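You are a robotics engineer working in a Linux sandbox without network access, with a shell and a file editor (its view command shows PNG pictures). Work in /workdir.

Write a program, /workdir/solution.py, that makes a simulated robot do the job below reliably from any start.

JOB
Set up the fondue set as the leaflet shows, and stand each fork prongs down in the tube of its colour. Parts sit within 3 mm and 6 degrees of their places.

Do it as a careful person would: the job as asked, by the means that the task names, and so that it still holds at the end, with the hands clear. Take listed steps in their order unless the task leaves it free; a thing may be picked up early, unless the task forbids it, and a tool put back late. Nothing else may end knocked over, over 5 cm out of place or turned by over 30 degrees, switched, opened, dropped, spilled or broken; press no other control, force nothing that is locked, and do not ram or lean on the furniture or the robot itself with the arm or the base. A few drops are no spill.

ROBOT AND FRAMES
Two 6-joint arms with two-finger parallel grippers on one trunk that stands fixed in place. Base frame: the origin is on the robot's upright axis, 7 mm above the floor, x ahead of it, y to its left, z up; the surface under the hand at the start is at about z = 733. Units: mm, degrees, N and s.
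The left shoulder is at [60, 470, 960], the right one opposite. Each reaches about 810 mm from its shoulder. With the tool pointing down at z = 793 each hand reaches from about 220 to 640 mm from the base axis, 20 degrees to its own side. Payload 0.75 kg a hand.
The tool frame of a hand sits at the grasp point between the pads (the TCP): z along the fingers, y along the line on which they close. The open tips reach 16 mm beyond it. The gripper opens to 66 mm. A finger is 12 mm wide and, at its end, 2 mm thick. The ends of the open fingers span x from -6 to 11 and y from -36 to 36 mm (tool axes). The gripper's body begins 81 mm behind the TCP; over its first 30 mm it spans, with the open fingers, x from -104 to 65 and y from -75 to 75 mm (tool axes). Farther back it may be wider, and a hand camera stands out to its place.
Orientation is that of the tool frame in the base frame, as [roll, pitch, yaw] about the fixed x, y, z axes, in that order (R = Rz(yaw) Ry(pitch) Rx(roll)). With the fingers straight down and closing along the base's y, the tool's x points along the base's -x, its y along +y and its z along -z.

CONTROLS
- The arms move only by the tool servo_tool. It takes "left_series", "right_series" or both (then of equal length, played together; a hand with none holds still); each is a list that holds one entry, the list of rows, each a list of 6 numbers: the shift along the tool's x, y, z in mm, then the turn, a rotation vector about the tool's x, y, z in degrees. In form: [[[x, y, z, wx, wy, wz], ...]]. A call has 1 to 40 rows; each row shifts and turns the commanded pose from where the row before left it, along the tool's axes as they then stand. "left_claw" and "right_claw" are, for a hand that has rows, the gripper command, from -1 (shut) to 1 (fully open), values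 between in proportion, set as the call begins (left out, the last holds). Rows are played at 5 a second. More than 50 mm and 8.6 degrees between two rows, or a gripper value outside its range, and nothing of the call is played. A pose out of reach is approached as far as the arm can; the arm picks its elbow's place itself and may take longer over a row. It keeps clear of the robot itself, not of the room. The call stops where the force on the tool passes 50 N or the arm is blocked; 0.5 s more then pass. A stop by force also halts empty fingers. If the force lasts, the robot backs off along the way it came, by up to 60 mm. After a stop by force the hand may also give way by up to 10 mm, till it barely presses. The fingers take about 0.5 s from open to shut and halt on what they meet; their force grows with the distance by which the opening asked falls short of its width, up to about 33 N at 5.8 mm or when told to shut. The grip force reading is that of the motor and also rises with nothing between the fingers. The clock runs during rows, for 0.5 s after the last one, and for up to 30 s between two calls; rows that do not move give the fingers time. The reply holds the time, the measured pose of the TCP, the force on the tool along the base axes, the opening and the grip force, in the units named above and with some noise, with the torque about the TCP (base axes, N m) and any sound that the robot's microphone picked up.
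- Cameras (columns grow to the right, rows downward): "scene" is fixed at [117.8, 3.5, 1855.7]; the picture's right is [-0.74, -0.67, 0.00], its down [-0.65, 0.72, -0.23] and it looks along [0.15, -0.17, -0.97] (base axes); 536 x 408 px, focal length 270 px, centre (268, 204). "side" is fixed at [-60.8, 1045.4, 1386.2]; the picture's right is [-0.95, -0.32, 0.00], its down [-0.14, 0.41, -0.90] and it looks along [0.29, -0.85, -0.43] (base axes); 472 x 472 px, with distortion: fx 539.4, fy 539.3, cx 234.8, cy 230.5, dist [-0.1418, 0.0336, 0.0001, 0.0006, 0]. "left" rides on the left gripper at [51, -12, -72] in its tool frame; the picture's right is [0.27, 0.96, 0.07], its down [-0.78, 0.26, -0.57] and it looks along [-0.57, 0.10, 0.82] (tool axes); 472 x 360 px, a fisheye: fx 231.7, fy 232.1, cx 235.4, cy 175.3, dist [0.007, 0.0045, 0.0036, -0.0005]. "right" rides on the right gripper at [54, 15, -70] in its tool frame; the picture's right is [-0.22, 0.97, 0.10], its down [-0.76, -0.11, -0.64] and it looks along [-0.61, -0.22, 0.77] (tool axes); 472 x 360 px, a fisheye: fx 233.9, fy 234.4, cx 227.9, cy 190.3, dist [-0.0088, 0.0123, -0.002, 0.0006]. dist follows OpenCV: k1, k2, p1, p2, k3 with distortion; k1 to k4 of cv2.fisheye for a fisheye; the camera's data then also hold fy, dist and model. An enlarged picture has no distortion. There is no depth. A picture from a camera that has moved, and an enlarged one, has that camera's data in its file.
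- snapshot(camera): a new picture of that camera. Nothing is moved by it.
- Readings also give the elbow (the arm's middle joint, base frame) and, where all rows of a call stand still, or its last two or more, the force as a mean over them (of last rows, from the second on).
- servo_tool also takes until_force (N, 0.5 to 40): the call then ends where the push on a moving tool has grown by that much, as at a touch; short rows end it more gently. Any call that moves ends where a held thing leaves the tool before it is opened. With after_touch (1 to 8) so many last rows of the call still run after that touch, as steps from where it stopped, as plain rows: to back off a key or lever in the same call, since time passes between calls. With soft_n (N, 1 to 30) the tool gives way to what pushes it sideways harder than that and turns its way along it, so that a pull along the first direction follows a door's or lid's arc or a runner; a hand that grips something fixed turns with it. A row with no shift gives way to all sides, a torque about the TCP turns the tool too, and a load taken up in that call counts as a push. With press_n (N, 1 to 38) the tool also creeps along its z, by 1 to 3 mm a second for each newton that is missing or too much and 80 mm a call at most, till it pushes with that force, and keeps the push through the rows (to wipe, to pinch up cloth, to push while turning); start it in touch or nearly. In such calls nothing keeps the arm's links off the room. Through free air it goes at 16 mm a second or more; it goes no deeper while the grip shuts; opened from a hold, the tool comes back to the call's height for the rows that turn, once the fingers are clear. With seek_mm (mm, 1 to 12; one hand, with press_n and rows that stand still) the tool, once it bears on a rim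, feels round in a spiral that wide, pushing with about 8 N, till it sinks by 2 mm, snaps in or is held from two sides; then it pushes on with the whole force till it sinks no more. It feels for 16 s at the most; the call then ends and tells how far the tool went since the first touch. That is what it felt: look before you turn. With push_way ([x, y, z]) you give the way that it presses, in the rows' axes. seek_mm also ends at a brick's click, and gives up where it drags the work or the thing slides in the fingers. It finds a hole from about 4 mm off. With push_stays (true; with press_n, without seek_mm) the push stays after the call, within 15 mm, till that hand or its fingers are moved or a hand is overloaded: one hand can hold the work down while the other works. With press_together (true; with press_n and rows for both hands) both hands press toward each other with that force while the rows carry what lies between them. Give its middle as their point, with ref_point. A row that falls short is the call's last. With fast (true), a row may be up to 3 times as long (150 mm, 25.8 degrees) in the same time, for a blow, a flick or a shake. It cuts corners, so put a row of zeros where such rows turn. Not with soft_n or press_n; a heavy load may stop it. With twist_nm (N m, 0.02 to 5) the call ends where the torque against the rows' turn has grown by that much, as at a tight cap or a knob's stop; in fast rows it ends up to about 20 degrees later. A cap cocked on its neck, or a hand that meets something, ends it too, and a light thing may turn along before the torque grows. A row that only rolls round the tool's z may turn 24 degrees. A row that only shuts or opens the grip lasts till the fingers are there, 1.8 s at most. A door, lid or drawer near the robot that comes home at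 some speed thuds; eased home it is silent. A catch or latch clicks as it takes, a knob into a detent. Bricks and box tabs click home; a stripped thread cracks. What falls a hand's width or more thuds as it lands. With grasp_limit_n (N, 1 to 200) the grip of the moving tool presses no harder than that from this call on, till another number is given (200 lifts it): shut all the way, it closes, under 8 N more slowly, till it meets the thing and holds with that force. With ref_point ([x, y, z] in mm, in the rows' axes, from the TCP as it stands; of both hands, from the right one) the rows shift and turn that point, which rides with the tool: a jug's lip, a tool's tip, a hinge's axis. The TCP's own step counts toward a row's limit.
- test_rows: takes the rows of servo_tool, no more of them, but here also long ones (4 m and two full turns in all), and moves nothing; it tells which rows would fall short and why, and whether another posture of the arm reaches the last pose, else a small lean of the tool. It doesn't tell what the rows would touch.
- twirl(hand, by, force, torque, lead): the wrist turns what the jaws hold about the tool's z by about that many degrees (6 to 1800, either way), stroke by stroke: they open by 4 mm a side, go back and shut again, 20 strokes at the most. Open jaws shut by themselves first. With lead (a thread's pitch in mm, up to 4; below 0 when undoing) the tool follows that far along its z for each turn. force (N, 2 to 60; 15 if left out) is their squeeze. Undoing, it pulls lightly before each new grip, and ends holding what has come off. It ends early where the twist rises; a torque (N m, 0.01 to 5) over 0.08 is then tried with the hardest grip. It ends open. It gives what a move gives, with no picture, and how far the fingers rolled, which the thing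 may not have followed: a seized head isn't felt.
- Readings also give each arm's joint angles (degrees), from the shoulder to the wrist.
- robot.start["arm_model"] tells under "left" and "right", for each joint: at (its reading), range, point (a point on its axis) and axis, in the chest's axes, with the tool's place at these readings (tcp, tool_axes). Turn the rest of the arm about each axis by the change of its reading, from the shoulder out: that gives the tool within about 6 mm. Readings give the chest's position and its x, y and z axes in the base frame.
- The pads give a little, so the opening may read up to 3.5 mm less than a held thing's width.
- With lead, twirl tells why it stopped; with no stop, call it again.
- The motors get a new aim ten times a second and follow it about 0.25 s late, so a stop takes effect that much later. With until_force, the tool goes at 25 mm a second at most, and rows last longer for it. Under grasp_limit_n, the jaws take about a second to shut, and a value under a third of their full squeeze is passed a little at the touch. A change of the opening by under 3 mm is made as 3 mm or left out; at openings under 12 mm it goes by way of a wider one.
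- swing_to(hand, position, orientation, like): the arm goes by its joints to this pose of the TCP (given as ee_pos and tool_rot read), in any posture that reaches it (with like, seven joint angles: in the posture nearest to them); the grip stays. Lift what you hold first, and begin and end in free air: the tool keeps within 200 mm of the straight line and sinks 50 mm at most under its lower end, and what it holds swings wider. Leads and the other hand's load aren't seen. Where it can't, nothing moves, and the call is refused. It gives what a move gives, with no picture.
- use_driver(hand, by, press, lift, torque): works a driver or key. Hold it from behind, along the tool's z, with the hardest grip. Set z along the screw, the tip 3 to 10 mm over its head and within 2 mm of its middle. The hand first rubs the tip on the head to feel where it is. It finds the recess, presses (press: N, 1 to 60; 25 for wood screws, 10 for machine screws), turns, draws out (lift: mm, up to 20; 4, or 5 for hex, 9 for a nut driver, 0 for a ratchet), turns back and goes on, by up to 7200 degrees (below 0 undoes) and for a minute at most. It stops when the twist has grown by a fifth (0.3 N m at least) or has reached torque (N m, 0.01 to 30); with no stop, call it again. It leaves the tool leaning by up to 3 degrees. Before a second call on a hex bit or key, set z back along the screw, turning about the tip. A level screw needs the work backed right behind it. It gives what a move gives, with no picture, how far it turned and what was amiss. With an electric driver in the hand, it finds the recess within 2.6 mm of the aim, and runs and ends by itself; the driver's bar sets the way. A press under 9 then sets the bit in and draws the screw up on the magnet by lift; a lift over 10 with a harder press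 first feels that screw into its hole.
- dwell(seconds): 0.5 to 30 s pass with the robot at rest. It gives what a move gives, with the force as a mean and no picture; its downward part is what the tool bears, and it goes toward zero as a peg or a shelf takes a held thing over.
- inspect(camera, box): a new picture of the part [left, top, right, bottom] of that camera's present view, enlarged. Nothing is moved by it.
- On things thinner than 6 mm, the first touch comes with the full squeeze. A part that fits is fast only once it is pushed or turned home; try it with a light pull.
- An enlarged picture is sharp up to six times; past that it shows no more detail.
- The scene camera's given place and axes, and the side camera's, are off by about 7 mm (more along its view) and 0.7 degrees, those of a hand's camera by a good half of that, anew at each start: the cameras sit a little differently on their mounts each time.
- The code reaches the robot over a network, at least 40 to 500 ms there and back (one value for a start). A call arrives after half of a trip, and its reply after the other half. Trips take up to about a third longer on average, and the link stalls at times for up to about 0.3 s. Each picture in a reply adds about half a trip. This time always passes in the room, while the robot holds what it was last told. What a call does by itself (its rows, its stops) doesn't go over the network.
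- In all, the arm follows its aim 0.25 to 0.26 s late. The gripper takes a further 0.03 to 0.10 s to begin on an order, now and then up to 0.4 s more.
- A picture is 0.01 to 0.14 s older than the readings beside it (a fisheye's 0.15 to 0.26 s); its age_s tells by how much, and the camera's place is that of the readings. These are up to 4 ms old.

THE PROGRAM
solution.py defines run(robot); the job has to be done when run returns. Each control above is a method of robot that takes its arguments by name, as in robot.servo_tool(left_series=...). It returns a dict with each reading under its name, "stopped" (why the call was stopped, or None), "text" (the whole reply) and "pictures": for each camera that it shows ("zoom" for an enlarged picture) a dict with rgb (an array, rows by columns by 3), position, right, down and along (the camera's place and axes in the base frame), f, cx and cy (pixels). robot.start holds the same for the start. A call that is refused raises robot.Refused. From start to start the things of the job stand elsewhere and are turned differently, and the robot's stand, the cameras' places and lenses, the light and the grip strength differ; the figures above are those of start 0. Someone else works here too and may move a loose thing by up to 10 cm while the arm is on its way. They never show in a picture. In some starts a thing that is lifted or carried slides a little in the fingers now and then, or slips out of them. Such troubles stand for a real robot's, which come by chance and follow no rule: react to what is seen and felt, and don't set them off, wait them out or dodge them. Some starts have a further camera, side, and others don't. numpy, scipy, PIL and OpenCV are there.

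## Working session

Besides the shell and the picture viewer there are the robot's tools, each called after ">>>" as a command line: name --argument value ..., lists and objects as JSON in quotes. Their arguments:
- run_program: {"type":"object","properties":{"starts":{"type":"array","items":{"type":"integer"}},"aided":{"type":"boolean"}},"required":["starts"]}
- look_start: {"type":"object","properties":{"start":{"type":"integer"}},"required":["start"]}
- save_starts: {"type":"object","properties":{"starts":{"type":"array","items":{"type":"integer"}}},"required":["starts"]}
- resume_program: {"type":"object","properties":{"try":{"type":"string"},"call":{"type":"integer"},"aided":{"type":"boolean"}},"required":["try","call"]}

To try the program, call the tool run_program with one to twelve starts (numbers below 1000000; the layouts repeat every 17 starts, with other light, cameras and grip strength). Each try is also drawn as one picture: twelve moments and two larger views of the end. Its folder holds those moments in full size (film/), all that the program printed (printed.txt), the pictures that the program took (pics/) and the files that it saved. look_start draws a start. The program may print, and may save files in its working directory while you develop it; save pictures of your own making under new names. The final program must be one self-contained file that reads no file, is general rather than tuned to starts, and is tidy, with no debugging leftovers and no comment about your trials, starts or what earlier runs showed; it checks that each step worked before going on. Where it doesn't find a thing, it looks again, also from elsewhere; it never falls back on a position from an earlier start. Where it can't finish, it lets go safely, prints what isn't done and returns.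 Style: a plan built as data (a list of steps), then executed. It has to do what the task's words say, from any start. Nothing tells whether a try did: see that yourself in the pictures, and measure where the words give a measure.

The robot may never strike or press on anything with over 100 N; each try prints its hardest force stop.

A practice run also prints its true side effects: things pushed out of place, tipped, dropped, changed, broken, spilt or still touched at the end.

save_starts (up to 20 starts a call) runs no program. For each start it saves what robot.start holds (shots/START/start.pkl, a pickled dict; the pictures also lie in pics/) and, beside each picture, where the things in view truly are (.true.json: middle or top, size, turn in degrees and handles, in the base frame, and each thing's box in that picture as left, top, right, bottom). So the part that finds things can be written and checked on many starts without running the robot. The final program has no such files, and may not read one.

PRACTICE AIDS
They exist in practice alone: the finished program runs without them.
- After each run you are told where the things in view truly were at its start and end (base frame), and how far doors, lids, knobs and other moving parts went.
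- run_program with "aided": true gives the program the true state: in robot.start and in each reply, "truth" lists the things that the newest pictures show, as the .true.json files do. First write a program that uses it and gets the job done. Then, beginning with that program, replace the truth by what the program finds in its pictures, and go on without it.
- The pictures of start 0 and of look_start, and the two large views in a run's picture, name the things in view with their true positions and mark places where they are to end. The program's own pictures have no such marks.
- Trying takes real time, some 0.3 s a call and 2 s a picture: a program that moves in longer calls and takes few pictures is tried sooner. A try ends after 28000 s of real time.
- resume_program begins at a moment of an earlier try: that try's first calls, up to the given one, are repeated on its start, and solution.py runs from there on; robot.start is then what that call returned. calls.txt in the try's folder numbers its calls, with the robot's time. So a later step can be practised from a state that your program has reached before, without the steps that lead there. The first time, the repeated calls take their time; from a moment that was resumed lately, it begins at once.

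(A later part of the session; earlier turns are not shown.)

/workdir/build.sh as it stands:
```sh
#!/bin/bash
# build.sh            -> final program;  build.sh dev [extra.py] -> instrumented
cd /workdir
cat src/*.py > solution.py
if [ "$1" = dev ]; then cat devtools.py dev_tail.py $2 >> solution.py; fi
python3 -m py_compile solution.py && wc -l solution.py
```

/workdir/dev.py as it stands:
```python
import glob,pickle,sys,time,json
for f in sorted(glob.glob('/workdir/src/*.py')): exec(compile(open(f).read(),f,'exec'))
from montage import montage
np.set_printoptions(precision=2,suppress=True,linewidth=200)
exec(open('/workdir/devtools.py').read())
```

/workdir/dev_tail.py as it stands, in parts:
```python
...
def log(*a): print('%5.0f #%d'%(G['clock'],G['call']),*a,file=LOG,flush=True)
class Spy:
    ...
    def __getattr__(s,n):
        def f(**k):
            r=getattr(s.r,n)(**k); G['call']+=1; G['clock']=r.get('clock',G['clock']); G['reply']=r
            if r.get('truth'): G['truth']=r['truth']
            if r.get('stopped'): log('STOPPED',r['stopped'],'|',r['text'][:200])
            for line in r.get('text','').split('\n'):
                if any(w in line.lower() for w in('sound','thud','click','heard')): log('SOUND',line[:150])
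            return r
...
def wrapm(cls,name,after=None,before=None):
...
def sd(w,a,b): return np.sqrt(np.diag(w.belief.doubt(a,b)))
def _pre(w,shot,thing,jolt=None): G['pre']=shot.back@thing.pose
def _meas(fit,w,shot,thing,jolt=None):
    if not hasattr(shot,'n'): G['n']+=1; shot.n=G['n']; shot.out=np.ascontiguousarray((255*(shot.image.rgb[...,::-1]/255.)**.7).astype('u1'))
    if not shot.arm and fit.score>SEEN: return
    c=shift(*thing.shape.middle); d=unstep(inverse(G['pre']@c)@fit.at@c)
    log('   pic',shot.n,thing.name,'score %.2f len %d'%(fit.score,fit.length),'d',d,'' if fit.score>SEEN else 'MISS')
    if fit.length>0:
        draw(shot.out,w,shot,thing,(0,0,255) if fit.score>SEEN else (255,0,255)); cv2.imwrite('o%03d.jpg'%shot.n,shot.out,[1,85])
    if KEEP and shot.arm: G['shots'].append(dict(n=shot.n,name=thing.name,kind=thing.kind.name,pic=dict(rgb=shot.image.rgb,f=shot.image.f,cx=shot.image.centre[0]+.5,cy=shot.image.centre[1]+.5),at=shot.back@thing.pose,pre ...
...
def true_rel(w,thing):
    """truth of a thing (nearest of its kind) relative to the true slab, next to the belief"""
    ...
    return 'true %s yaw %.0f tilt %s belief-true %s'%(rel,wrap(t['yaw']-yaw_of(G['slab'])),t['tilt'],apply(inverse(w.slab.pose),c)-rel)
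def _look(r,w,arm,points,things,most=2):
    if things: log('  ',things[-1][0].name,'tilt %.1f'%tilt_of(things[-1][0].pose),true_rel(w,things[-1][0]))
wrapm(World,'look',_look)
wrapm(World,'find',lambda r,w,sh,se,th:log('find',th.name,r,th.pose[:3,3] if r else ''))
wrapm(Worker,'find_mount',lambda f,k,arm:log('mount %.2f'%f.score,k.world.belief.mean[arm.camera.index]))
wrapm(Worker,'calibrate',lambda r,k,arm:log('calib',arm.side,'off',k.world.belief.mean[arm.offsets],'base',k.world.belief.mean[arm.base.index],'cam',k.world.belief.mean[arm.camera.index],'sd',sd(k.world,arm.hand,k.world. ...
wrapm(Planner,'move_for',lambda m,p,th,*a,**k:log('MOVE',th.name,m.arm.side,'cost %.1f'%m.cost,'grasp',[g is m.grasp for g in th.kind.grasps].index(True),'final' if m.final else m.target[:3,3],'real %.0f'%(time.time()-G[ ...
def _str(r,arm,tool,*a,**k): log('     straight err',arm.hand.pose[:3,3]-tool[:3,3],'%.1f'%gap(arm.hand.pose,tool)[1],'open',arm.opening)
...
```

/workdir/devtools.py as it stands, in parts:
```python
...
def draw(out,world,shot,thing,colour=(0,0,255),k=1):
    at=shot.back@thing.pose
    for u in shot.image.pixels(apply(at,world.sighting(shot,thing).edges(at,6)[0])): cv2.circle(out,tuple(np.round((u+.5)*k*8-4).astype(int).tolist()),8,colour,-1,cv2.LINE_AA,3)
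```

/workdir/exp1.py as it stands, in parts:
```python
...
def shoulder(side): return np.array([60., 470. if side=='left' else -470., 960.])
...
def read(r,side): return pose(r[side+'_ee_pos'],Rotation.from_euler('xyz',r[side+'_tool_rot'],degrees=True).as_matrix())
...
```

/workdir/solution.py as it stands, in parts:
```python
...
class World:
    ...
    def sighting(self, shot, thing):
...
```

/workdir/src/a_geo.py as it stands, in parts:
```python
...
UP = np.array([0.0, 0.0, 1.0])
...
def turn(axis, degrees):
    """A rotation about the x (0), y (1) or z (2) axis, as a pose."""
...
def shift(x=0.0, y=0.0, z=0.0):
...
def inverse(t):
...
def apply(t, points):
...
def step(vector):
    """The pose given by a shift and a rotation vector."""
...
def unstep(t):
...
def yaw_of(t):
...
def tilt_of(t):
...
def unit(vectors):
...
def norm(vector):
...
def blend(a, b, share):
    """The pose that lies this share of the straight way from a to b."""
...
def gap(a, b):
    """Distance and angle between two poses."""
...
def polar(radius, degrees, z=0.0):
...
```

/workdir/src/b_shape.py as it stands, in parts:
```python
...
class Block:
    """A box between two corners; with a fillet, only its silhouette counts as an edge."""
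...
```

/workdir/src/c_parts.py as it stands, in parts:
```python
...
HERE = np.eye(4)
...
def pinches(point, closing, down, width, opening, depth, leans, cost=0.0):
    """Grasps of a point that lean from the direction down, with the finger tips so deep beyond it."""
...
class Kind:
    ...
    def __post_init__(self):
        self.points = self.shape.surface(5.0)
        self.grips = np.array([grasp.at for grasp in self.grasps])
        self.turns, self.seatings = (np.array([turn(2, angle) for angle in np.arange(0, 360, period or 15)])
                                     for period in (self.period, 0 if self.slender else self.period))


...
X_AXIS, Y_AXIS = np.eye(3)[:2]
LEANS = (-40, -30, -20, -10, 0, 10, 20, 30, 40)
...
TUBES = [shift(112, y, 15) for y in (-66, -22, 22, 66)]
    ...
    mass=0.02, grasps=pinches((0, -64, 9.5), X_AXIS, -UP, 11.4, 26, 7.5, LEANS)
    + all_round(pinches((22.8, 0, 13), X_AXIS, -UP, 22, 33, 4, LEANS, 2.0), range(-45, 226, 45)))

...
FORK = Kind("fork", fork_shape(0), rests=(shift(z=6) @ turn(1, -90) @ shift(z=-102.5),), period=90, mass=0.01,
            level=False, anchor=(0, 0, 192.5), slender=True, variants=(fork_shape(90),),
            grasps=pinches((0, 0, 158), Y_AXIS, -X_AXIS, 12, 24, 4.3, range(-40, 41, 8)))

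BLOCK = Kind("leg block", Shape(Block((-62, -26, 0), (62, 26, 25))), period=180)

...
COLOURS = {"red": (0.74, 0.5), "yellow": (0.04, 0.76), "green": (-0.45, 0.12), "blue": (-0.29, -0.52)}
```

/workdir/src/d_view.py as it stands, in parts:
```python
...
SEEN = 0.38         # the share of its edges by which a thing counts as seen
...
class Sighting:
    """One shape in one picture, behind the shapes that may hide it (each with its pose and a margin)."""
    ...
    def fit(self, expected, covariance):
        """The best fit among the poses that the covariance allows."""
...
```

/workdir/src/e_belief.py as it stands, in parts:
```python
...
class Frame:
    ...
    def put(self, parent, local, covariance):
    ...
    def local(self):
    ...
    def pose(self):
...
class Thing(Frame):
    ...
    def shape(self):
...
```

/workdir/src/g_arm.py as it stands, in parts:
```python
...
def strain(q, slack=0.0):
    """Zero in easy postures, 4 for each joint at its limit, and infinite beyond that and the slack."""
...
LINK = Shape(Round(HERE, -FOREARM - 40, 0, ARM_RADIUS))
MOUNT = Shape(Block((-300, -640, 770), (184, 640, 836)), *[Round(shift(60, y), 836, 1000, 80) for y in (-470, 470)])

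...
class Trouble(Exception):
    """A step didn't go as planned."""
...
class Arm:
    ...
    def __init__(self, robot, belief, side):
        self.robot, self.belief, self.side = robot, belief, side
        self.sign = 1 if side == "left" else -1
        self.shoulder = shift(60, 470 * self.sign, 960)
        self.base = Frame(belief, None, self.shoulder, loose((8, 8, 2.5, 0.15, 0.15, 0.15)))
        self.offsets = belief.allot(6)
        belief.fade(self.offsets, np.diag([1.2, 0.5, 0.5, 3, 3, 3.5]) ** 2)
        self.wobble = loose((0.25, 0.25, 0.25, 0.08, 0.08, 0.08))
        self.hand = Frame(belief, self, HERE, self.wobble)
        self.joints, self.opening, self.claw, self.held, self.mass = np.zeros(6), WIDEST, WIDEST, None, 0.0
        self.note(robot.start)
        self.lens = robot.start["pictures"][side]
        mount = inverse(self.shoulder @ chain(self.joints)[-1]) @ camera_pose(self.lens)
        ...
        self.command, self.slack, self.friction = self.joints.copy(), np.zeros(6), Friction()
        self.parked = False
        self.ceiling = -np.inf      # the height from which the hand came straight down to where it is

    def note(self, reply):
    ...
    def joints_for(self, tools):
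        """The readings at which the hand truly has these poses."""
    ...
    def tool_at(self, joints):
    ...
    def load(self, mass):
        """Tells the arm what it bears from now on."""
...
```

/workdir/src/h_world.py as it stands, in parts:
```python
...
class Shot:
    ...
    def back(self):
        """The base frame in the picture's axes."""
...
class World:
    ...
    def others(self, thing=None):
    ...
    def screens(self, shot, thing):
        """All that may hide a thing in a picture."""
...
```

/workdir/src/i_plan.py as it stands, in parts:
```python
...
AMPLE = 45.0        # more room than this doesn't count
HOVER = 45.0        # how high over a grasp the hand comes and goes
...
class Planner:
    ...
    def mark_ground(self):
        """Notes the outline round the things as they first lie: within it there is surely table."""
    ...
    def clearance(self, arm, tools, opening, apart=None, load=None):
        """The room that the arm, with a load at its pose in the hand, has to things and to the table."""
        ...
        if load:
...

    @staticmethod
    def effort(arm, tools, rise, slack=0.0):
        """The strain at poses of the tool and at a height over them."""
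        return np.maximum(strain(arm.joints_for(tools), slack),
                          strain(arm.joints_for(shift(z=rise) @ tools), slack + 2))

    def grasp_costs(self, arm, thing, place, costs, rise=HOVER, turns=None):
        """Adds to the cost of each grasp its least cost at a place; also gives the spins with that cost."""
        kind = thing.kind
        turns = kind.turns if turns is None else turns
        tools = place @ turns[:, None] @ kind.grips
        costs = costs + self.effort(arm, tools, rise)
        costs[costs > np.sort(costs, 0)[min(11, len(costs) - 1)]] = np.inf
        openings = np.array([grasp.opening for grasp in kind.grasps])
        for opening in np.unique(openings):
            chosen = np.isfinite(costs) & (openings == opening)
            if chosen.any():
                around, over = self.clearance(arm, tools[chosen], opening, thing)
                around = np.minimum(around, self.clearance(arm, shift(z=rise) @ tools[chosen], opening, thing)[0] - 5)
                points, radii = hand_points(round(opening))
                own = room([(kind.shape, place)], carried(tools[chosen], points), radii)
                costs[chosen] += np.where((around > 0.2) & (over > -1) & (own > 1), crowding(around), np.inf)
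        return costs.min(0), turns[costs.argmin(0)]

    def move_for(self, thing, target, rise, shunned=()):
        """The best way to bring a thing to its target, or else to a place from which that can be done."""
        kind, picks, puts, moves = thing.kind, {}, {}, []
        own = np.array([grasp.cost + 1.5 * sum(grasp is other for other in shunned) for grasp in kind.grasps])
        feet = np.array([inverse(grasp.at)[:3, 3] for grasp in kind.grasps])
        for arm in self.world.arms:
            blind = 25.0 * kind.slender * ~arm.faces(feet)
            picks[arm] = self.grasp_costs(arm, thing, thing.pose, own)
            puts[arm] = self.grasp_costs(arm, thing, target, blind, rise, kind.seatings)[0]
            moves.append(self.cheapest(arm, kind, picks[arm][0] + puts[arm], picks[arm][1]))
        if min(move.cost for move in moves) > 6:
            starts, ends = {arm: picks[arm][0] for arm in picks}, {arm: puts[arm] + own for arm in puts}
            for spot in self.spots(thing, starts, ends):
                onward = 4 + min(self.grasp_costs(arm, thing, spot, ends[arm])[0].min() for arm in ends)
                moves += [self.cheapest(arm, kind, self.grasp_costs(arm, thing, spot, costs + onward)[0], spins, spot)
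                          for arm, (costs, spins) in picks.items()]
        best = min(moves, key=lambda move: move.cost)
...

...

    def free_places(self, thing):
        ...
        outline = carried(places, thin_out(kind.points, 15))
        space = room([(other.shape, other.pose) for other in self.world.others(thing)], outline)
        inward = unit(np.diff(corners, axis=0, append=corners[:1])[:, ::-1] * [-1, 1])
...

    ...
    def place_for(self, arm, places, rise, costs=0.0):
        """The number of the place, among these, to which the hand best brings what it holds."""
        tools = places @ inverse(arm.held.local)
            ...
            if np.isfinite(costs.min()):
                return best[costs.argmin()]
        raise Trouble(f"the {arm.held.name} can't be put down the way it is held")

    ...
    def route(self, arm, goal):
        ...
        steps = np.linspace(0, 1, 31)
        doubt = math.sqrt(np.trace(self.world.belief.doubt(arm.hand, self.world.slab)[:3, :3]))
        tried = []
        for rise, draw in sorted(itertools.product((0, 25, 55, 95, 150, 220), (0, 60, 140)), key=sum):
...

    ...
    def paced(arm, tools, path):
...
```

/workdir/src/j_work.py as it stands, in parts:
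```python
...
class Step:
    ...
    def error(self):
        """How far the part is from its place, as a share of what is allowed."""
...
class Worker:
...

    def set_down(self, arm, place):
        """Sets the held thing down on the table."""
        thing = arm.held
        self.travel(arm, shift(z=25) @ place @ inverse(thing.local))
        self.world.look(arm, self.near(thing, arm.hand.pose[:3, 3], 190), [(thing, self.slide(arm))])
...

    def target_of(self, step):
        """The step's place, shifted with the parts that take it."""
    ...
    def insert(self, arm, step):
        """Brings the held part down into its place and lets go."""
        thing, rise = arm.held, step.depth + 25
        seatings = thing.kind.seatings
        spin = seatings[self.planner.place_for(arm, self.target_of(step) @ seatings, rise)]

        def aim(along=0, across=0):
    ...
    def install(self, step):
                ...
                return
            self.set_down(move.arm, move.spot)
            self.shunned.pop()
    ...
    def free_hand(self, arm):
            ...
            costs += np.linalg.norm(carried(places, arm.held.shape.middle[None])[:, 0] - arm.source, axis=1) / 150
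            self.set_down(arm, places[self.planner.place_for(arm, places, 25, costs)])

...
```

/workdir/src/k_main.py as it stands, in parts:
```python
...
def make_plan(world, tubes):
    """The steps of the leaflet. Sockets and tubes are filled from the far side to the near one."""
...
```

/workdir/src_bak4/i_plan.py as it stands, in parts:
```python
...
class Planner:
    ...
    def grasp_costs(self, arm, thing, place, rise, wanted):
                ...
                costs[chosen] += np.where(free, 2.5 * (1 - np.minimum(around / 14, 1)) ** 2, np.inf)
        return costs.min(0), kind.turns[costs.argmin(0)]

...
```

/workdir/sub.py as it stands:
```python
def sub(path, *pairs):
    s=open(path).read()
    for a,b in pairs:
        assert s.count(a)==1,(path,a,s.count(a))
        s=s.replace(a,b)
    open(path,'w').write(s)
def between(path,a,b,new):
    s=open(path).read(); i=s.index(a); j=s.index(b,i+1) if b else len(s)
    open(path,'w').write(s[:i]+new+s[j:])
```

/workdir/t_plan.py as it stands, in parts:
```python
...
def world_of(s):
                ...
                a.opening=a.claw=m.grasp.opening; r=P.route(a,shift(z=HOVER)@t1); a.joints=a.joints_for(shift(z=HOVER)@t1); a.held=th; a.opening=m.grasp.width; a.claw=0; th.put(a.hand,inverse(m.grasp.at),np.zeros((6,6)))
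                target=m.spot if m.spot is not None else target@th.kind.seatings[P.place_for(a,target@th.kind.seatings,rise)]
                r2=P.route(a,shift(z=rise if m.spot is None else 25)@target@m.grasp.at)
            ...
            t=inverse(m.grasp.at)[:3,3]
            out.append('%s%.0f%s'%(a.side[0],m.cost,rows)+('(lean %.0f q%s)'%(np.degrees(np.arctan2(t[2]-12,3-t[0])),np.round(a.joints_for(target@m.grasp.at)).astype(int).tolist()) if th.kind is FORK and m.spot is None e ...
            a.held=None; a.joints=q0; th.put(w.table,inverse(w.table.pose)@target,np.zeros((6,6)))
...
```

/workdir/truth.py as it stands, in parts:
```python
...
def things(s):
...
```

```bash
cd /workdir && cat > t_why.py <<'EOF'
import sys; sys.argv=sys.argv[:1]
exec(open('t_plan.py').read())
st=pickle.load(open('shots/0/start.pkl','rb')); print([j['range'] for j in st['arm_model']['left']['joints']] if 'joints' in st['arm_model']['left'] else st['arm_model']['left'].keys())
for s,n in ((0,10),(3,2),(3,11),(14,8)):
    w=world_of(s); P=Planner(w); P.mark_ground(); S=w.slab.pose
    for i,stp in enumerate(make_plan(w,dict(zip(COLOURS,TUBES)))):
        th=next(p for p in stp.parts if not p.seated); th.seated=True
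        if i==n: break
        th.put(w.slab,stp.place,np.zeros((6,6)))
    kind=th.kind; T=S@stp.place; print(s,th.name,'from',th.middle,'to',T[:3,3]); feet=np.array([inverse(g.at)[:3,3] for g in kind.grasps])
    for a in w.arms:
        z=np.zeros(len(kind.grasps)); tools=T@kind.seatings[:,None]@kind.grips; e=P.effort(a,tools,stp.depth+25); ok=np.isfinite(e)
        print('  ',a.side,'pick',np.sort(P.grasp_costs(a,th,th.pose,z)[0])[:3],'put',np.sort(P.grasp_costs(a,th,T,z,stp.depth+25,kind.seatings)[0])[:3],'reachable',ok.sum())
        if ok.any():
            ar,ov=P.clearance(a,tools[ok],kind.grasps[0].opening,th); k=np.argsort(-np.minimum(ar,ov+1))[:4]
            for j in k: print('      around %.1f over %.1f e %.1f'%(ar[j],ov[j],e[ok][j]),a.joints_for(tools[ok][j]).round(),'foot',feet[np.nonzero(ok)[1][j]].round())
EOF
python3 t_why.py
```

```text
dict_keys(['at', 'range', 'point', 'axis', 'slides', 'tcp', 'tool_axes'])
0 green fork from [228.13 213.33 739.  ] to [504.95 -33.01 750.  ]
   right pick [inf inf inf] put [0. 0. 0.] reachable 134
      around 30.9 over 123.8 e 0.3 [ 61.  50.  58. -62.  69. -82.] foot [-131.    0.   98.]
      around 30.9 over 140.5 e 0.0 [ 62.  51.  60. -71.  71. 105.] foot [147.   0.  78.]
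      around 30.9 over 154.4 e 0.4 [ 61.  49.  57. -61.  69.  97.] foot [137.   0.  98.]
      around 30.9 over 104.3 e 0.0 [ 62.  51.  60. -71.  70. -75.] foot [-141.    0.   78.]
   left pick [inf inf inf] put [0. 0. 0.] reachable 98
      around 34.2 over 104.3 e 1.5 [-56.  39.  83. 104.  24.  63.] foot [-141.    0.   78.]
      around 34.2 over 86.3 e 1.6 [-56.  41.  86. 126.  32.  42.] foot [-149.    0.   57.]
      around 34.2 over 123.8 e 1.2 [-55.  39.  78.  72.  22.  96.] foot [-131.    0.   98.]
      around 34.2 over 70.1 e 2.2 [-57.  44.  87. 137.  41.  31.] foot [-153.    0.   34.]
3 burner cover from [323.76  80.98 740.4 ] to [591.94 -93.36 771.  ]
   right pick [0.02 0.04 0.18] put [inf inf inf] reachable 17
      around -1.0 over 48.0 e 0.0 [ 33.  52.  62.  19.  39. -35.] foot [ 10. -23.  26.]
      around -1.0 over 48.0 e 1.5 [ 35.  59.  46.   9.  57. -26.] foot [  7. -23.  26.]
      around -1.0 over 48.0 e 3.2 [ 35.  58.  49.   9.  55. 154.] foot [-1. 23. 26.]
      around -1.0 over 48.0 e 1.5 [ 33.  52.  64.  19.  38. 144.] foot [-4. 23. 26.]
   left pick [0. 0. 0.] put [inf inf inf] reachable 0
3 blue fork from [245.81 273.33 738.  ] to [ 431.7  -151.05  749.  ]
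   right pick [inf inf inf] put [0. 0. 0.] reachable 216
      around 34.2 over 140.5 e 0.5 [  19.   23.  113.   88.   58. -130.] foot [147.   0.  78.]
      around 34.2 over 104.3 e 0.2 [ 19.  24. 113.  88.  58.  48.] foot [-141.    0.   78.]
      around 34.2 over 115.0 e 2.0 [  17.   31.  114.  102.   72. -146.] foot [159.   0.  34.]
      around 34.2 over 123.8 e 0.0 [ 21.  21. 111.  78.  53.  59.] foot [-131.    0.   98.]
   left pick [inf inf inf] put [3.6  4.29 4.35] reachable 56
      around 8.6 over 70.1 e 4.8 [-73.  66.  43.  94.  54.  73.] foot [-153.    0.   34.]
      around 8.4 over 115.0 e 4.5 [ -73.   65.   43.   93.   54. -107.] foot [159.   0.  34.]
      around 7.5 over 86.3 e 3.7 [-72.  63.  42.  81.  52.  83.] foot [-149.    0.   57.]
      around 7.2 over 127.2 e 3.8 [-72.  63.  41.  80.  52. -96.] foot [155.   0.  57.]
14 red fork from [215.81 205.33 746.  ] to [414.73 -13.73 757.  ]
   right pick [inf inf inf] put [0. 0. 0.] reachable 170
      around 45.0 over 144.0 e 0.0 [ 66.  29.  89. -60.  45. -88.] foot [-118.    0.  116.]
      around 45.0 over 123.8 e 0.0 [ 67.  30.  93. -75.  46. -73.] foot [-131.    0.   98.]
      around 45.0 over 104.3 e 0.2 [ 69.  32.  96. -89.  50. -60.] foot [-141.    0.   78.]
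      around 45.0 over 86.3 e 0.4 [  70.   35.   98. -100.   56.  -49.] foot [-149.    0.   57.]
   left pick [inf inf inf] put [0. 0. 0.] reachable 154
      around 45.0 over 144.0 e 0.8 [-70.  47.  56.  52.  75.  85.] foot [-118.    0.  116.]
      around 45.0 over 123.8 e 0.2 [-71.  48.  59.  60.  76.  79.] foot [-131.    0.   98.]
      around 45.0 over 104.3 e 0.0 [-73.  50.  61.  69.  77.  73.] foot [-141.    0.   78.]
      around 45.0 over 86.3 e 0.1 [-74.  53.  61.  77.  80.  68.] foot [-149.    0.   57.]
```

```bash
cd /workdir && python3 - <<'EOF'
from sub import *
import pickle
st=pickle.load(open('shots/0/start.pkl','rb')); print(st['arm_model']['left']['range'])
sub('src/c_parts.py',
('''        self.turns, self.seatings = (np.array([turn(2, angle) for angle in np.arange(0, 360, period or 15)])
                                     for period in (self.period, 0 if self.slender else self.period))
''','''        pitch = self.period if self.period and not self.slender else 15
        self.turns = np.array([turn(2, angle) for angle in np.arange(0, 360, pitch)])
'''),
("22, 33, 4, LEANS, 2.0)","22, 33, 2.5, LEANS, 2.0)"),
('''12, 24, 4.3, range(-40, 41, 8)))
''','''12, 24, 4.3, range(-40, 41, 8))
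            + pinches((0, 0, 150), Y_AXIS, -X_AXIS, 12, 22, 2, range(-30, 31, 10), 2.0))
'''))
sub('src/i_plan.py',
('''        """The strain at poses of the tool and at a height over them."""
        return np.maximum(strain(arm.joints_for(tools), slack),
                          strain(arm.joints_for(shift(z=rise) @ tools), slack + 2))
''','''        """The strain at poses of the tool and at a height over them; fingers that don't close level add to it."""
        low, high = arm.joints_for(tools), arm.joints_for(shift(z=rise) @ tools)
        return np.maximum(strain(low, slack), strain(high, slack + 2)) + 15 * tools[..., 2, 1] ** 2
'''),
("costs, rise=HOVER, turns=None):","costs, rise=HOVER):"),
('''        turns = kind.turns if turns is None else turns
        tools = place @ turns[:, None] @ kind.grips
''','''        tools = place @ kind.turns[:, None] @ kind.grips
'''),
("costs.min(0), turns[","costs.min(0), kind.turns["),("blind, rise, kind.seatings)","blind, rise)"),
('''"""The number of the place, among these, to which''','''"""The place, among these, to which'''),
("return best[costs.argmin()]","return places[best[costs.argmin()]]"))
sub('src/j_work.py',
('''        thing, rise = arm.held, step.depth + 25
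        seatings = thing.kind.seatings
        spin = seatings[self.planner.place_for(arm, self.target_of(step) @ seatings, rise)]
''','''        thing, rise, target = arm.held, step.depth + 25, self.target_of(step)
        spin = inverse(target) @ self.planner.place_for(arm, target @ thing.kind.turns, rise)
'''),
('''    def set_down(self, arm, place):
        """Sets the held thing down on the table."""
        thing = arm.held
''','''    def set_down(self, arm, places, costs=0.0):
        """Sets the held thing down at the best of these places on the table."""
        thing, place = arm.held, self.planner.place_for(arm, places, 25, costs)
'''),
("self.set_down(move.arm, move.spot)","self.set_down(move.arm, move.spot @ thing.kind.turns)"),
("self.set_down(arm, places[self.planner.place_for(arm, places, 25, costs)])","self.set_down(arm, places, costs)"))
sub('src/g_arm.py',('''        self.parked = False
        self.ceiling''','''        self.parked = False
        self.source = None          # where it took up what it holds
        self.ceiling'''))
sub('t_plan.py',("target=m.spot if m.spot is not None else target@th.kind.seatings[P.place_for(a,target@th.kind.seatings,rise)]","target=P.place_for(a,m.spot@th.kind.turns,25) if m.spot is not None else P.place_for(a,target@th.kind.turns,rise)"),
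("'%s%.0f%s'%(a.side[0],m.cost,rows)+('(lean %.0f q%s)'%(np.degrees(np.arctan2(t[2]-12,3-t[0])),np.round(a.joints_for(target@m.grasp.at)).astype(int).tolist())","'%s%.0f%s'%(a.side[0],m.cost,rows)+('(%.0f)'%(np.degrees(np.arctan2(t[2]-12,3-t[0])),)"))
EOF
(python3 t_plan.py 0 1 2 3 4 5 6 7 8 > v/p1.txt 2>&1 & python3 t_plan.py 9 10 11 12 13 14 15 16 > v/p2.txt 2>&1; wait); cat v/p1.txt v/p2.txt
```

```text
[[-175.0, 175.0], [-104.0, 70.0], [0.0, 0.0], [2.0, 178.0], [-175.0, 175.0], [-105.0, 126.0], [-175.0, 175.0]]
0 [ 468. -141.] 60  r2 r2 r1 r1 r1 r0 l7NOROUTE>r2 r0 l3(25) l1(25) l6(1) l2(-0) t42
1 [549. -80.] -78  r2 r2 r1 r3 r1 r0 l4 r0 r2(41) l4>r0(8) l4>r0(16) l4>r0(8) t19
2 [560. -86.] -77  r1 r2 r0 r3 r1 r0 l4 r0 r5(41) r0(16) l4>r0(8) l4>r0(8) t15
3 [547. -91.] 177  r6 r3 l9>r5 r3 r1 r0 l7>r2 r0 l1(16) l1(16) l2(8) l7(11) t22
4 [ 515. -206.] -113  r1 r2 r0 r0 r0 r0 l7>r2 r0 l5>r0(8) l4>r0(25) l4>r0(8) l4>r0(8) t40
5 [ 527. -100.] -85  r1 r2 l4>r0 r1 r1 r0 l2 r0 l4>r0(16) l4>r0(8) l4>r0(8) l5>r0(25) t31
6 [547. -30.] -83  r5 r4 r0 r5 r1 r0 l1 r5>l1 l4>r0(16) l5>r0(16) l4>r0(8) l2(25) t26
7 [ 634. -161.] -107  r9 r4 r5>r1 r5 r2 r0 l9>r2 r3 l5>r1(33) l5>r0(25) l5>r1(-0) l5>r0(16) t21
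8 [553. -72.] -84  r4 r3 r1 r4 r1 r0 l1 r2 l4>r0(16) l4>r0(16) l4>r0(8) l4>r0(8) t17
9 [ 534. -162.] -38  r2 r2 r0 r1 r0 r0 l8>r2 r0 l5>r0(25) l5>r1(8) l4>r0(16) l5>r0(8) t44
10 [ 589. -117.] -91  r4 r2 r0 r4 r1 r0 l8>r2 r6>r1 l5>r0(16) l4>r0(16) l4>r0(8) l4>r0(8) t29
11 [603. -80.] -89  r8 r5 r2 r9 r3 r1 l8>r3 r5>r1 l4>r0(25) l5>r0(16) l4>r0(8) l4>r0(8) t33
12 [ 593. -117.] -89  r4 r3 r0 r5 r1 r0 l8>r2 r1 l4>r0(16) l4>r0(16) l4>r0(8) l4>r0(8) t24
13 [ 582. -120.] -106  r3 r3 r0 r3 r2 r0 l9>r2 r5>r1 l4>r0(16) l4>r0(25) l4>r0(16) l4>r0(16) t25
14 [538. -55.] -168  r4 r3 l6>l2 r6 r1 r1 l5 r1 l5(1) l1(8) l4(-0) l4>r0(8) t18
15 [555. -44.] -91  l2 r4 l5>r1 r6 r2 r0 l1 r1 l4>r0(16) l4>r0(16) l6>r0(16) l4(16) t22
16 [ 549. -128.] -108  r3 r2 l4>r0 r1 r1 r0 l8>r2 r0 r3(33) l4>r0(25) l4>r0(8) l4>r0(8) t30
```

```bash
cd /workdir && python3 - <<'EOF'
from sub import *
between('src/i_plan.py','    @staticmethod\n    def ways(','    @staticmethod\n    def paced(','''    @staticmethod
    def ways(arm, goal, shares):
        """Rows of poses from the hand to the goal: by the joints, or for a level load turning about the upright."""
        start = arm.hand.pose
        path = arm.joints + shares[:, None] * (arm.joints_for(goal) - arm.joints)
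        found = [np.array([arm.tool_at(q) for q in path])]
        if arm.held and arm.held.kind.level:
            x, y, z = (np.array([start[:3, 3], goal[:3, 3]]) - arm.shoulder[:3, 3]).T
            first, last = np.c_[np.hypot(x, y), np.degrees(np.arctan2(y, x)), z]
            twist = yaw_of(goal @ inverse(start))
            for angle in (twist - math.copysign(360, twist), twist):
                found.insert(0, np.array([
                    pose((arm.shoulder @ polar(*(first + share * (last - first))))[:3, 3],
                         (turn(2, share * angle) @ blend(start, turn(2, -twist) @ goal, share))[:3, :3])
                    for share in shares]))
        return found

    def doubt(self, arm):
        """By how many millimetres the hand may be off against the things."""
        return math.sqrt(np.trace(self.world.belief.doubt(arm.hand, self.world.slab)[:3, :3]))

    def route(self, arm, goal):
        """Joint readings, one for each row, that lead the hand and its load to the goal with room to spare."""
        steps, wanted, tried = np.linspace(0, 1, 31), min(20 + 1.5 * self.doubt(arm), AMPLE - 1), []
        for way in self.ways(arm, goal, steps ** 2 * (3 - 2 * steps)):
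            outward = unit((way[:, :3, 3] - arm.shoulder[:3, 3]) * [1, 1, 0])
            for rise, draw in sorted(itertools.product((0, 25, 55, 95, 150, 220), (0, 60, 140)), key=sum):
                tools = way.copy()
                tools[:, :3, 3] += np.sin(np.pi * steps)[:, None] * (rise * UP - draw * outward)
                path = arm.joints_for(tools)
                if np.isinf(strain(path[1:], 6)).any() or np.abs(np.diff(path, axis=0)).max() > 30:
                    continue
                spare = np.minimum(*self.clearance(arm, tools, max(arm.opening, arm.claw), arm.held, arm.held))
                away = np.linalg.norm(tools[:, None, :3, 3] - tools[[0, -1], :3, 3], axis=2)
                need = np.minimum((spare[[0, -1]] - 1.5 + 0.25 * away).min(1), wanted)
                if (spare >= need).all():
                    return self.paced(arm, tools, path)
                tried.append(((spare - np.minimum(need, 6)).min(), len(tried), tools, path))
        if not tried or max(tried)[0] < 0:
            raise Trouble(f"the {arm.side} arm finds no free way")
        return self.paced(arm, *max(tried)[2:])

''')
sub('src/i_plan.py',('''        doubt = math.sqrt(np.trace(self.world.belief.doubt(arm.hand, self.world.slab)[:3, :3]))
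        spare = np.minimum(*self.clearance(arm, shift(z=-1.5 * doubt) @''','''        spare = np.minimum(*self.clearance(arm, shift(z=-1.5 * self.doubt(arm)) @'''))
sub('devtools.py',("world.sighting(shot,thing)","Sighting(shot.image,thing.shape,world.screens(shot,thing))"))
sub('dev_tail.py',("def _pre(w,shot,thing,jolt=None)","def _pre(w,shot,thing,jolt=None,news=True)"),("def _meas(fit,w,shot,thing,jolt=None)","def _meas(fit,w,shot,thing,jolt=None,news=True)"),
("    if not shot.arm and fit.score>SEEN: return\n","""    if not shot.arm:
        mv=gap(G['pre'],shot.back@thing.pose); G.setdefault('top',[]).append('%s%s %.2f/%d%s'%(thing.name.split()[-1 if not thing.colour else 0][:4],'*'*thing.seated,fit.score,fit.length,' MOVED %.1f %.1f'%mv if sum(mv)>.01 else ''))
        draw(shot.out,w,shot,thing,(0,0,255) if fit.score>SEEN else (255,0,255)); return
"""),
("wrapm(World,'find',lambda r,w,sh,se,th:log('find',th.name,r,th.pose[:3,3] if r else ''))","""wrapm(World,'find',lambda r,w,sh,se,th:log('find',th.name,(th.middle,round(tilt_of(th.pose)),true_rel(w,th)) if th.located else 'NOT FOUND'))
def _srv(shot,w):
    log('survey',', '.join(G.pop('top',[])))
    if hasattr(shot,'n'): cv2.imwrite('s%03d.jpg'%shot.n,shot.out,[1,80])
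wrapm(World,'survey',_srv)
def _ins(r,k,step): log('DONE',step.part.name,'error %.2f'%step.error(),unstep(inverse(step.place)@step.part.local),true_rel(k.world,step.part))
wrapm(Worker,'install',_ins)"""),
("log('mount %.2f'%f.score,","log('mount',"),
("'final' if m.final else m.target[:3,3]","'final' if m.spot is None else apply(m.spot,th.shape.middle)"),
("def _look(r,w,arm,points,things,most=2):\n    if things: log('  ',things[-1][0].name,'tilt %.1f'%tilt_of(things[-1][0].pose),true_rel(w,things[-1][0]))","""def _look(r,w,arm,points,things,most=2):
    th=things[-1][0]; log('  ',th.name,'tilt %.1f'%tilt_of(th.pose),true_rel(w,th),*(['inhand',th.local[:3,3],'sd',sd(w,th,w.slab)[:3]] if th is arm.held and th.kind is FORK else []))"""),
("            if r.get('truth'): G['truth']=r['truth']\n","""            if r.get('truth'): G['truth']=r['truth']
            if G['call']==1: log(str(r.get('truth',''))[:900])
"""))
EOF
python3 t_plan.py 0; ./build.sh dev x_keep.py; python3 -c "
import json;T=json.load(open('/workdir/shots/4/pics/000_scene.true.json'));T=T['things'] if isinstance(T,dict) else T;print([t for t in T if 'fork' in t['name']][0])"
```

```text
0 [ 468. -141.] 60  r2 r2 r1 r1 r1 r0 l7NOROUTE>r2 r0 l3(25) l1(25) l6(1) l2(-0) t11
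2139 solution.py
{'name': 'long fork', 'centre': [483.0, 188.0, 737.0], 'size': [12.0, 12.0, 205.0], 'yaw': -111.0, 'tilt': 90, 'foot_top_z': [731.0, 744.0], 'box': [123, 245, 181, 260]}
```

```bash
cd /workdir && cat > t_why.py <<'EOF'
import sys; sys.argv=sys.argv[:1]
exec(open('t_plan.py').read())
w=world_of(0); P=Planner(w); P.mark_ground(); S=w.slab.pose
for i,stp in enumerate(make_plan(w,dict(zip(COLOURS,TUBES)))):
    th=next(p for p in stp.parts if not p.seated); th.seated=True
    if i==6: break
    th.put(w.slab,stp.place,np.zeros((6,6)))
m=P.move_for(th,S@stp.place,34); a=m.arm; t1=th.pose@m.spin@m.grasp.at
a.opening=a.claw=m.grasp.opening; print(len(P.route(a,shift(z=HOVER)@t1)))
a.joints=a.joints_for(shift(z=HOVER)@t1); a.held=th; a.opening=m.grasp.width; a.claw=0; th.put(a.hand,inverse(m.grasp.at),np.zeros((6,6)))
T=P.place_for(a,m.spot@th.kind.turns,25); goal=shift(z=25)@T@m.grasp.at; print(a.joints,a.joints_for(goal),t1[:3,3],goal[:3,3])
steps=np.linspace(0,1,31)
for way in P.ways(a,goal,steps**2*(3-2*steps)):
  for rise in(0,55,95,150):
    t=way.copy(); t[:,2,3]+=rise*np.sin(np.pi*steps); p=a.joints_for(t); print(rise,p.min(0).round(),p.max(0).round(),np.abs(np.diff(p,axis=0)).max().round(),np.minimum(*P.clearance(a,t,28,th,th))[::3].round())
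EOF
python3 t_why.py
```

```text
20
[-34.46  26.86 103.44   0.    49.7  -97.46] [-63.29  46.47  73.25   0.    60.28 -23.29] [404.34 233.73 761.8 ] [293.37   6.28 774.8 ]
0 [-63.  27.  73.  -0.  50. -97.] [-34.  46. 103.   0.  60. -23.] 4.0 [45. 44. 42. 38. 31. 24. 24. 19. 17.  6.  7.]
55 [-63.  25.  73.  -0.  50. -97.] [-34.  46. 103.   0.  63. -23.] 4.0 [45. 45. 45. 45. 34. 25. 41. 45. 16. -4.  7.]
95 [-63.  23.  73.  -0.  50. -97.] [-34.  46. 103.   0.  68. -23.] 4.0 [45. 45. 45. 45. 45. 45. 45. 45. 16. -4.  7.]
150 [-63.  20.  73.  -0.  50. -97.] [-34.  46. 103.   0.  77. -23.] 4.0 [45. 45. 45. 45. 45. 45. 45. 45. 21. -4.  7.]
0 [ -63.   27.   73.   -0.   50. -172.] [-34.  46. 103.   0.  60. 175.] 347.0 [45. 44. 42. 38. 34. 27. 23.  5.  4.  6.  7.]
55 [ -63.   25.   73.   -0.   50. -172.] [-34.  46. 103.   0.  63. 175.] 347.0 [ 45.  45.  45.  45.  45.  45.  41.   5. -10. -11.   7.]
95 [ -63.   23.   73.   -0.   50. -172.] [-34.  46. 103.   0.  68. 175.] 347.0 [ 45.  45.  45.  45.  45.  45.  45.   8. -10. -12.   7.]
150 [ -63.   20.   73.   -0.   50. -172.] [-34.  46. 103.   0.  77. 175.] 347.0 [ 45.  45.  45.  45.  45.  45.  45.  45.  13. -12.   7.]
0 [-63.  27.  73.  -0.  50. -97.] [-34.  46. 103.   0.  60. -23.] 4.0 [45. 44. 43. 39. 30. 20. 25. 21. 17.  6.  7.]
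55 [-63.  25.  73.  -0.  50. -97.] [-34.  46. 103.   0.  64. -23.] 4.0 [45. 45. 45. 45. 31. 22. 38. 45. 17. -4.  7.]
95 [-63.  23.  73.  -0.  50. -97.] [-34.  46. 103.   0.  69. -23.] 4.0 [45. 45. 45. 45. 45. 45. 45. 45. 17. -4.  7.]
150 [-63.  20.  73.  -0.  50. -97.] [-34.  46. 103.   0.  78. -23.] 4.0 [45. 45. 45. 45. 45. 45. 45. 45. 22. -4.  7.]
```

```bash
cd /workdir && python3 - <<'EOF'
from sub import *
sub('src/g_arm.py',("Block((-300, -640, 770)","Block((-300, -640, 700)"))
sub('src/i_plan.py',("self.world.others(thing)], outline)","self.world.others(thing)] + [(MOUNT, HERE)], outline)"))
sub('dev_tail.py',("            if G['call']==1: log(str(r.get('truth',''))[:900])\n",""))
EOF
python3 t_plan.py 0; ./build.sh dev x_keep.py; cat > lg.sh <<'EOF'
#!/bin/bash
# short view of the logs of a run
for d in runs/$1_start*; do echo "== $d: $(grep -c DONE $d/log.txt) done; $(grep END $d/log.txt)"; grep -E 'TROUBLE|STOPPED|SOUND|Error|NOT FOUND' $d/log.txt | cut -c1-150 | head -${2:-8}; grep -o -E '[a-z]+\*? [0-9./]+ MOVED [0-9. ]+' $d/log.txt | tr '\n' ';' | cut -c1-300; grep DONE $d/log.txt | sed -E 's/.*error ([0-9.]+).*/\1/' | tr '\n' ' '; echo; done
EOF
chmod +x lg.sh
```

```text
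0 [ 468. -141.] 60  r2 r2 r1 r1 r1 r0 l7>r2 r0 l3(25) l1(25) l6(1) l2(-0) t9
2138 solution.py
```

>>> run_program --starts '[4,1,0,7]' --aided true

```text
start 4: the program ran to its end; ended at 1142 s after 796 calls; force stops 0; side effects: none; picture: runs/020_start4/film.png
truly, at the start (base frame, mm): slate slab middle [515.0, -206.0, 775.0], turned -113.0 degrees; burner cup middle [333.0, -193.0, 742.0], turned 149.0 degrees; fuel paste tin middle [317.0, -329.0, 745.0], turned 64.0 degrees; burner cover middle [349.0, -19.0, 739.0], turned -15.0 degrees; stove leg middle [300.0, -448.0, 781.0], turned -49.0 degrees; stove leg middle [292.0, -489.0, 781.0], turned -78.0 degrees; stove leg middle [285.0, -531.0, 781.0], turned -134.0 degrees; iron ring middle [561.0, 109.0, 746.0], turned 67.0 degrees; small caquelon middle [488.0, -586.0, 765.0], turned 29.0 degrees; long fork middle [483.0, 188.0, 737.0], turned -111.0 degrees; long fork middle [442.0, 163.0, 737.0], turned -110.0 degrees; long fork middle [382.0, 157.0, 737.0], turned -104.0 degrees; long fork middle [331.0, 144.0, 737.0], turned -100.0 degrees; leg block middle [292.0, -489.0, 744.0], turned -100.0 degrees; wooden rest middle [562.0, 105.0, 737.0], turned -124.0 degrees; leaflet middle [805.0, -291.0, 864.0], turned -102.0 degrees
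truly, at the end (base frame, mm): slate slab middle [515.0, -206.0, 775.0], turned -113.0 degrees; burner cup middle [512.0, -148.0, 759.0], turned -129.0 degrees; fuel paste tin middle [532.0, -164.0, 766.0], turned 26.0 degrees; burner cover middle [505.0, -161.0, 778.0], turned -98.0 degrees; stove leg middle [479.0, -205.0, 793.0], turned -117.0 degrees; stove leg middle [524.0, -99.0, 793.0], turned 133.0 degrees; stove leg middle [593.0, -190.0, 793.0], turned 82.0 degrees; iron ring middle [533.0, -164.0, 831.0], turned 7.0 degrees; small caquelon middle [546.0, -127.0, 867.0], turned -112.0 degrees; long fork middle [532.0, -335.0, 851.0], turned -98.0 degrees; long fork middle [406.0, -286.0, 851.0], turned -97.0 degrees; long fork middle [496.0, -320.0, 851.0], turned -113.0 degrees; long fork middle [455.0, -299.0, 851.0], turned 127.0 degrees; leg block middle [292.0, -489.0, 744.0], turned -101.0 degrees
Trouble: the right arm was stopped (stopped in row 9 (right hand): the held thing left the tool; the commanded pose is now the measured one).
The fondue set is set up.

start 1: the program ran to its end; ended at 1556 s after 988 calls; force stops 0; side effects: none; picture: runs/020_start1/film.png
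truly, at the start (base frame, mm): slate slab middle [549.0, -80.0, 782.0], turned -78.0 degrees; burner cup middle [376.0, -150.0, 749.0], turned 120.0 degrees; fuel paste tin middle [356.0, -282.0, 752.0], turned 31.0 degrees; burner cover middle [338.0, -12.0, 746.0], turned -145.0 degrees; stove leg middle [388.0, -404.0, 788.0], turned 178.0 degrees; stove leg middle [376.0, -445.0, 788.0], turned -36.0 degrees; stove leg middle [364.0, -485.0, 788.0], turned 86.0 degrees; iron ring middle [573.0, 199.0, 753.0], turned 104.0 degrees; small caquelon middle [590.0, -385.0, 772.0], turned -138.0 degrees; long fork middle [286.0, 196.0, 744.0], turned 98.0 degrees; long fork middle [441.0, 258.0, 744.0], turned -76.0 degrees; long fork middle [324.0, 271.0, 744.0], turned -81.0 degrees; long fork middle [373.0, 223.0, 744.0], turned 89.0 degrees; leg block middle [376.0, -445.0, 751.0], turned -106.0 degrees; wooden rest middle [576.0, 196.0, 744.0], turned -86.0 degrees
truly, at the end (base frame, mm): slate slab middle [549.0, -80.0, 782.0], turned -78.0 degrees; burner cup middle [513.0, -34.0, 766.0], turned -96.0 degrees; fuel paste tin middle [539.0, -37.0, 773.0], turned 89.0 degrees; burner cover middle [514.0, -49.0, 785.0], turned -62.0 degrees; stove leg middle [519.0, -99.0, 800.0], turned -18.0 degrees; stove leg middle [494.0, 12.0, 800.0], turned -69.0 degrees; stove leg middle [604.0, -22.0, 800.0], turned 55.0 degrees; iron ring middle [538.0, -37.0, 838.0], turned 42.0 degrees; small caquelon middle [528.0, 2.0, 874.0], turned -77.0 degrees; long fork middle [642.0, -173.0, 858.0], turned -179.0 degrees; long fork middle [512.0, -208.0, 858.0], turned -72.0 degrees; long fork middle [324.0, 271.0, 744.0], turned -81.0 degrees; long fork middle [556.0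, -194.0, 858.0], turned -89.0 degrees; leg block middle [380.0, -445.0, 751.0], turned -106.0 degrees
The fuel tin isn't well in its place.
The iron ring isn't well in its place.
The caquelon isn't well in its place.
Trouble: the fingers don't get down to the green fork.
Trouble: the fingers don't get down to the green fork.
Trouble: the fingers don't get down to the green fork.
Trouble: the fingers don't get down to the green fork.
Trouble: the fingers don't get down to the green fork.
Trouble: the fingers don't get down to the green fork.
Trouble: the fingers don't get down to the yellow fork.
Trouble: the fingers don't get down to the yellow fork.
Not done: set the burner cup in its seat; stand a leg in its socket; stand a leg in its socket; stand the green fork in its tube.

start 0: the program ran to its end; ended at 646 s after 467 calls; force stops 0; side effects: none; picture: runs/020_start0/film.png
truly, at the start (base frame, mm): slate slab middle [468.0, -141.0, 777.0], turned 60.0 degrees; burner cup middle [236.0, -132.0, 744.0], turned -96.0 degrees; fuel paste tin middle [240.0, -341.0, 747.0], turned -70.0 degrees; burner cover middle [274.0, 34.0, 741.0], turned 176.0 degrees; stove leg middle [264.0, -453.0, 783.0], turned -74.0 degrees; stove leg middle [243.0, -489.0, 783.0], turned 43.0 degrees; stove leg middle [221.0, -526.0, 783.0], turned 84.0 degrees; iron ring middle [460.0, 202.0, 748.0], turned 83.0 degrees; small caquelon middle [485.0, -463.0, 767.0], turned -136.0 degrees; long fork middle [279.0, 237.0, 739.0], turned -88.0 degrees; long fork middle [228.0, 217.0, 739.0], turned -88.0 degrees; long fork middle [347.0, 163.0, 739.0], turned -92.0 degrees; long fork middle [312.0, 220.0, 739.0], turned -95.0 degrees; wooden rest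 middle [464.0, 201.0, 739.0], turned -112.0 degrees; leg block middle [243.0, -489.0, 746.0], turned -120.0 degrees; leaflet middle [758.0, -66.0, 866.0], turned -94.0 degrees
truly, at the end (base frame, mm): slate slab middle [469.0, -141.0, 777.0], turned 60.0 degrees; burner cup middle [465.0, -198.0, 761.0], turned 45.0 degrees; fuel paste tin middle [446.0, -179.0, 768.0], turned -86.0 degrees; burner cover middle [274.0, 34.0, 741.0], turned 176.0 degrees; stove leg middle [264.0, -453.0, 783.0], turned -74.0 degrees; stove leg middle [243.0, -489.0, 783.0], turned 43.0 degrees; stove leg middle [221.0, -526.0, 783.0], turned 84.0 degrees; iron ring middle [460.0, 202.0, 748.0], turned 83.0 degrees; small caquelon middle [485.0, -463.0, 767.0], turned -136.0 degrees; long fork middle [462.0, -11.0, 853.0], turned 178.0 degrees; long fork middle [228.0, 217.0, 739.0], turned -88.0 degrees; long fork middle [506.0, -29.0, 853.0], turned 178.0 degrees; long fork middle [542.0, -60.0, 853.0], turned 163.0 degrees; leg block middle [243.0, -489.0, 746.0], turned -120.0 degrees
The fuel tin isn't well in its place.
Trouble: there is no way to grip the fuel tin and to put it in its place.
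Trouble: there is no way to grip the fuel tin and to put it in its place.
Trouble: there is no way to grip the fuel tin and to put it in its place.
Trouble: there is no way to grip the fuel tin and to put it in its place.
Trouble: there is no way to grip the fuel tin and to put it in its place.
Trouble: there is no way to grip the red fork and to put it in its place.
Trouble: there is no way to grip the red fork and to put it in its place.
Trouble: there is no way to grip the red fork and to put it in its place.
Trouble: there is no way to grip the red fork and to put it in its place.
Trouble: there is no way to grip the red fork and to put it in its place.
Trouble: there is no way to grip the red fork and to put it in its place.
Trouble: the yellow fork isn't where it was.
Not done: put the fuel tin in the cup; put the cover on the burner; stand a leg in its socket; stand a leg in its socket; stand a leg in its socket; set the iron ring on the legs; set the caquelon on the ring; stand the red fork in its tube.

start 7: the program ran to its end; ended at 767 s after 535 calls; force stops 1, the hardest at 50 N; side effects: none; picture: runs/020_start7/film.png
truly, at the start (base frame, mm): slate slab middle [634.0, -161.0, 782.0], turned -107.0 degrees; burner cup middle [452.0, -151.0, 750.0], turned -100.0 degrees; fuel paste tin middle [441.0, -282.0, 753.0], turned -127.0 degrees; burner cover middle [443.0, -8.0, 746.0], turned 160.0 degrees; stove leg middle [404.0, -379.0, 788.0], turned -172.0 degrees; stove leg middle [421.0, -418.0, 788.0], turned -131.0 degrees; stove leg middle [438.0, -456.0, 788.0], turned -89.0 degrees; iron ring middle [656.0, 147.0, 753.0], turned 92.0 degrees; small caquelon middle [594.0, -505.0, 772.0], turned 93.0 degrees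; long fork middle [456.0, 189.0, 745.0], turned -103.0 degrees; long fork middle [500.0, 160.0, 745.0], turned -94.0 degrees; long fork middle [534.0, 99.0, 745.0], turned -92.0 degrees; long fork middle [412.0, 184.0, 745.0], turned -91.0 degrees; leg block middle [421.0, -418.0, 751.0], turned -67.0 degrees
truly, at the end (base frame, mm): slate slab middle [635.0, -161.0, 782.0], turned -108.0 degrees; burner cup middle [625.0, -104.0, 767.0], turned -122.0 degrees; fuel paste tin middle [648.0, -118.0, 774.0], turned -67.0 degrees; burner cover middle [621.0, -117.0, 785.0], turned -92.0 degrees; stove leg middle [711.0, -138.0, 800.0], turned -62.0 degrees; stove leg middle [634.0, -53.0, 800.0], turned -52.0 degrees; stove leg middle [600.0, -162.0, 800.0], turned -10.0 degrees; iron ring middle [630.0, 116.0, 753.0], turned 89.0 degrees; small caquelon middle [594.0, -505.0, 772.0], turned 93.0 degrees; long fork middle [458.0, 188.0, 745.0], turned -103.0 degrees; long fork middle [508.0, 158.0, 745.0], turned -100.0 degrees; long fork middle [534.0, 99.0, 745.0], turned -92.0 degrees; long fork middle [412.0, 184.0, 745.0], turned -91.0 degrees; wooden rest middle [654.0, 151.0, 745.0], turned -106.0 degrees
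 left arm finds no free way.
Trouble while recovering: the left arm finds no free way.
Trouble while recovering: the left arm finds no free way.
Trouble: the left arm finds no free way.
Trouble while recovering: the left arm finds no free way.
Trouble while recovering: the left arm finds no free way.
Trouble while recovering: the left arm finds no free way.
Trouble: the left arm finds no free way.
Trouble while recovering: the left arm finds no free way.
Trouble while recovering: the left arm finds no free way.
Trouble while recovering: the left arm finds no free way.
Trouble: the left arm finds no free way.
Trouble while recovering: the left arm finds no free way.
Trouble while recovering: the left arm finds no free way.
Trouble while recovering: the left arm finds no free way.
Trouble: the left arm finds no free way.
Trouble while recovering: the left arm finds no free way.
Trouble while recovering: the left arm finds no free way.
Trouble while recovering: the left arm finds no free way.
Trouble: the left arm finds no free way.
Trouble while recovering: the left arm finds no free way.
Trouble while recovering: the left arm finds no free way.
Trouble while recovering: the left arm finds no free way.
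Trouble: the left arm finds no free way.
Trouble while recovering: the left arm finds no free way.
Trouble while recovering: the left arm finds no free way.
Trouble while recovering: the left arm finds no free way.
Trouble: the left arm finds no free way.
Trouble while recovering: the left arm finds no free way.
Trouble while recovering: the left arm finds no free way.
Trouble while recovering: the left arm finds no free way.
Trouble: the left arm finds no free way.
Trouble while recovering: the left arm finds no free way.
Trouble while recovering: the left arm finds no free way.
Trouble while recovering: the left arm finds no free way.
Trouble: the left arm finds no free way.
Trouble while recovering: the left arm finds no free way.
Trouble while recovering: the left arm finds no free way.
Trouble while recovering: the left arm finds no free way.
Trouble: the left arm finds no free way.
Trouble while recovering: the left arm finds no free way.
Trouble while recovering: the left arm finds no free way.
Trouble while recovering: the left arm finds no free way.
Not done: set the iron ring on the legs; set the caquelon on the ring; stand the blue fork in its tube; stand the green fork in its tube; stand the yellow fork in its tube; stand the red fork in its tube.
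```

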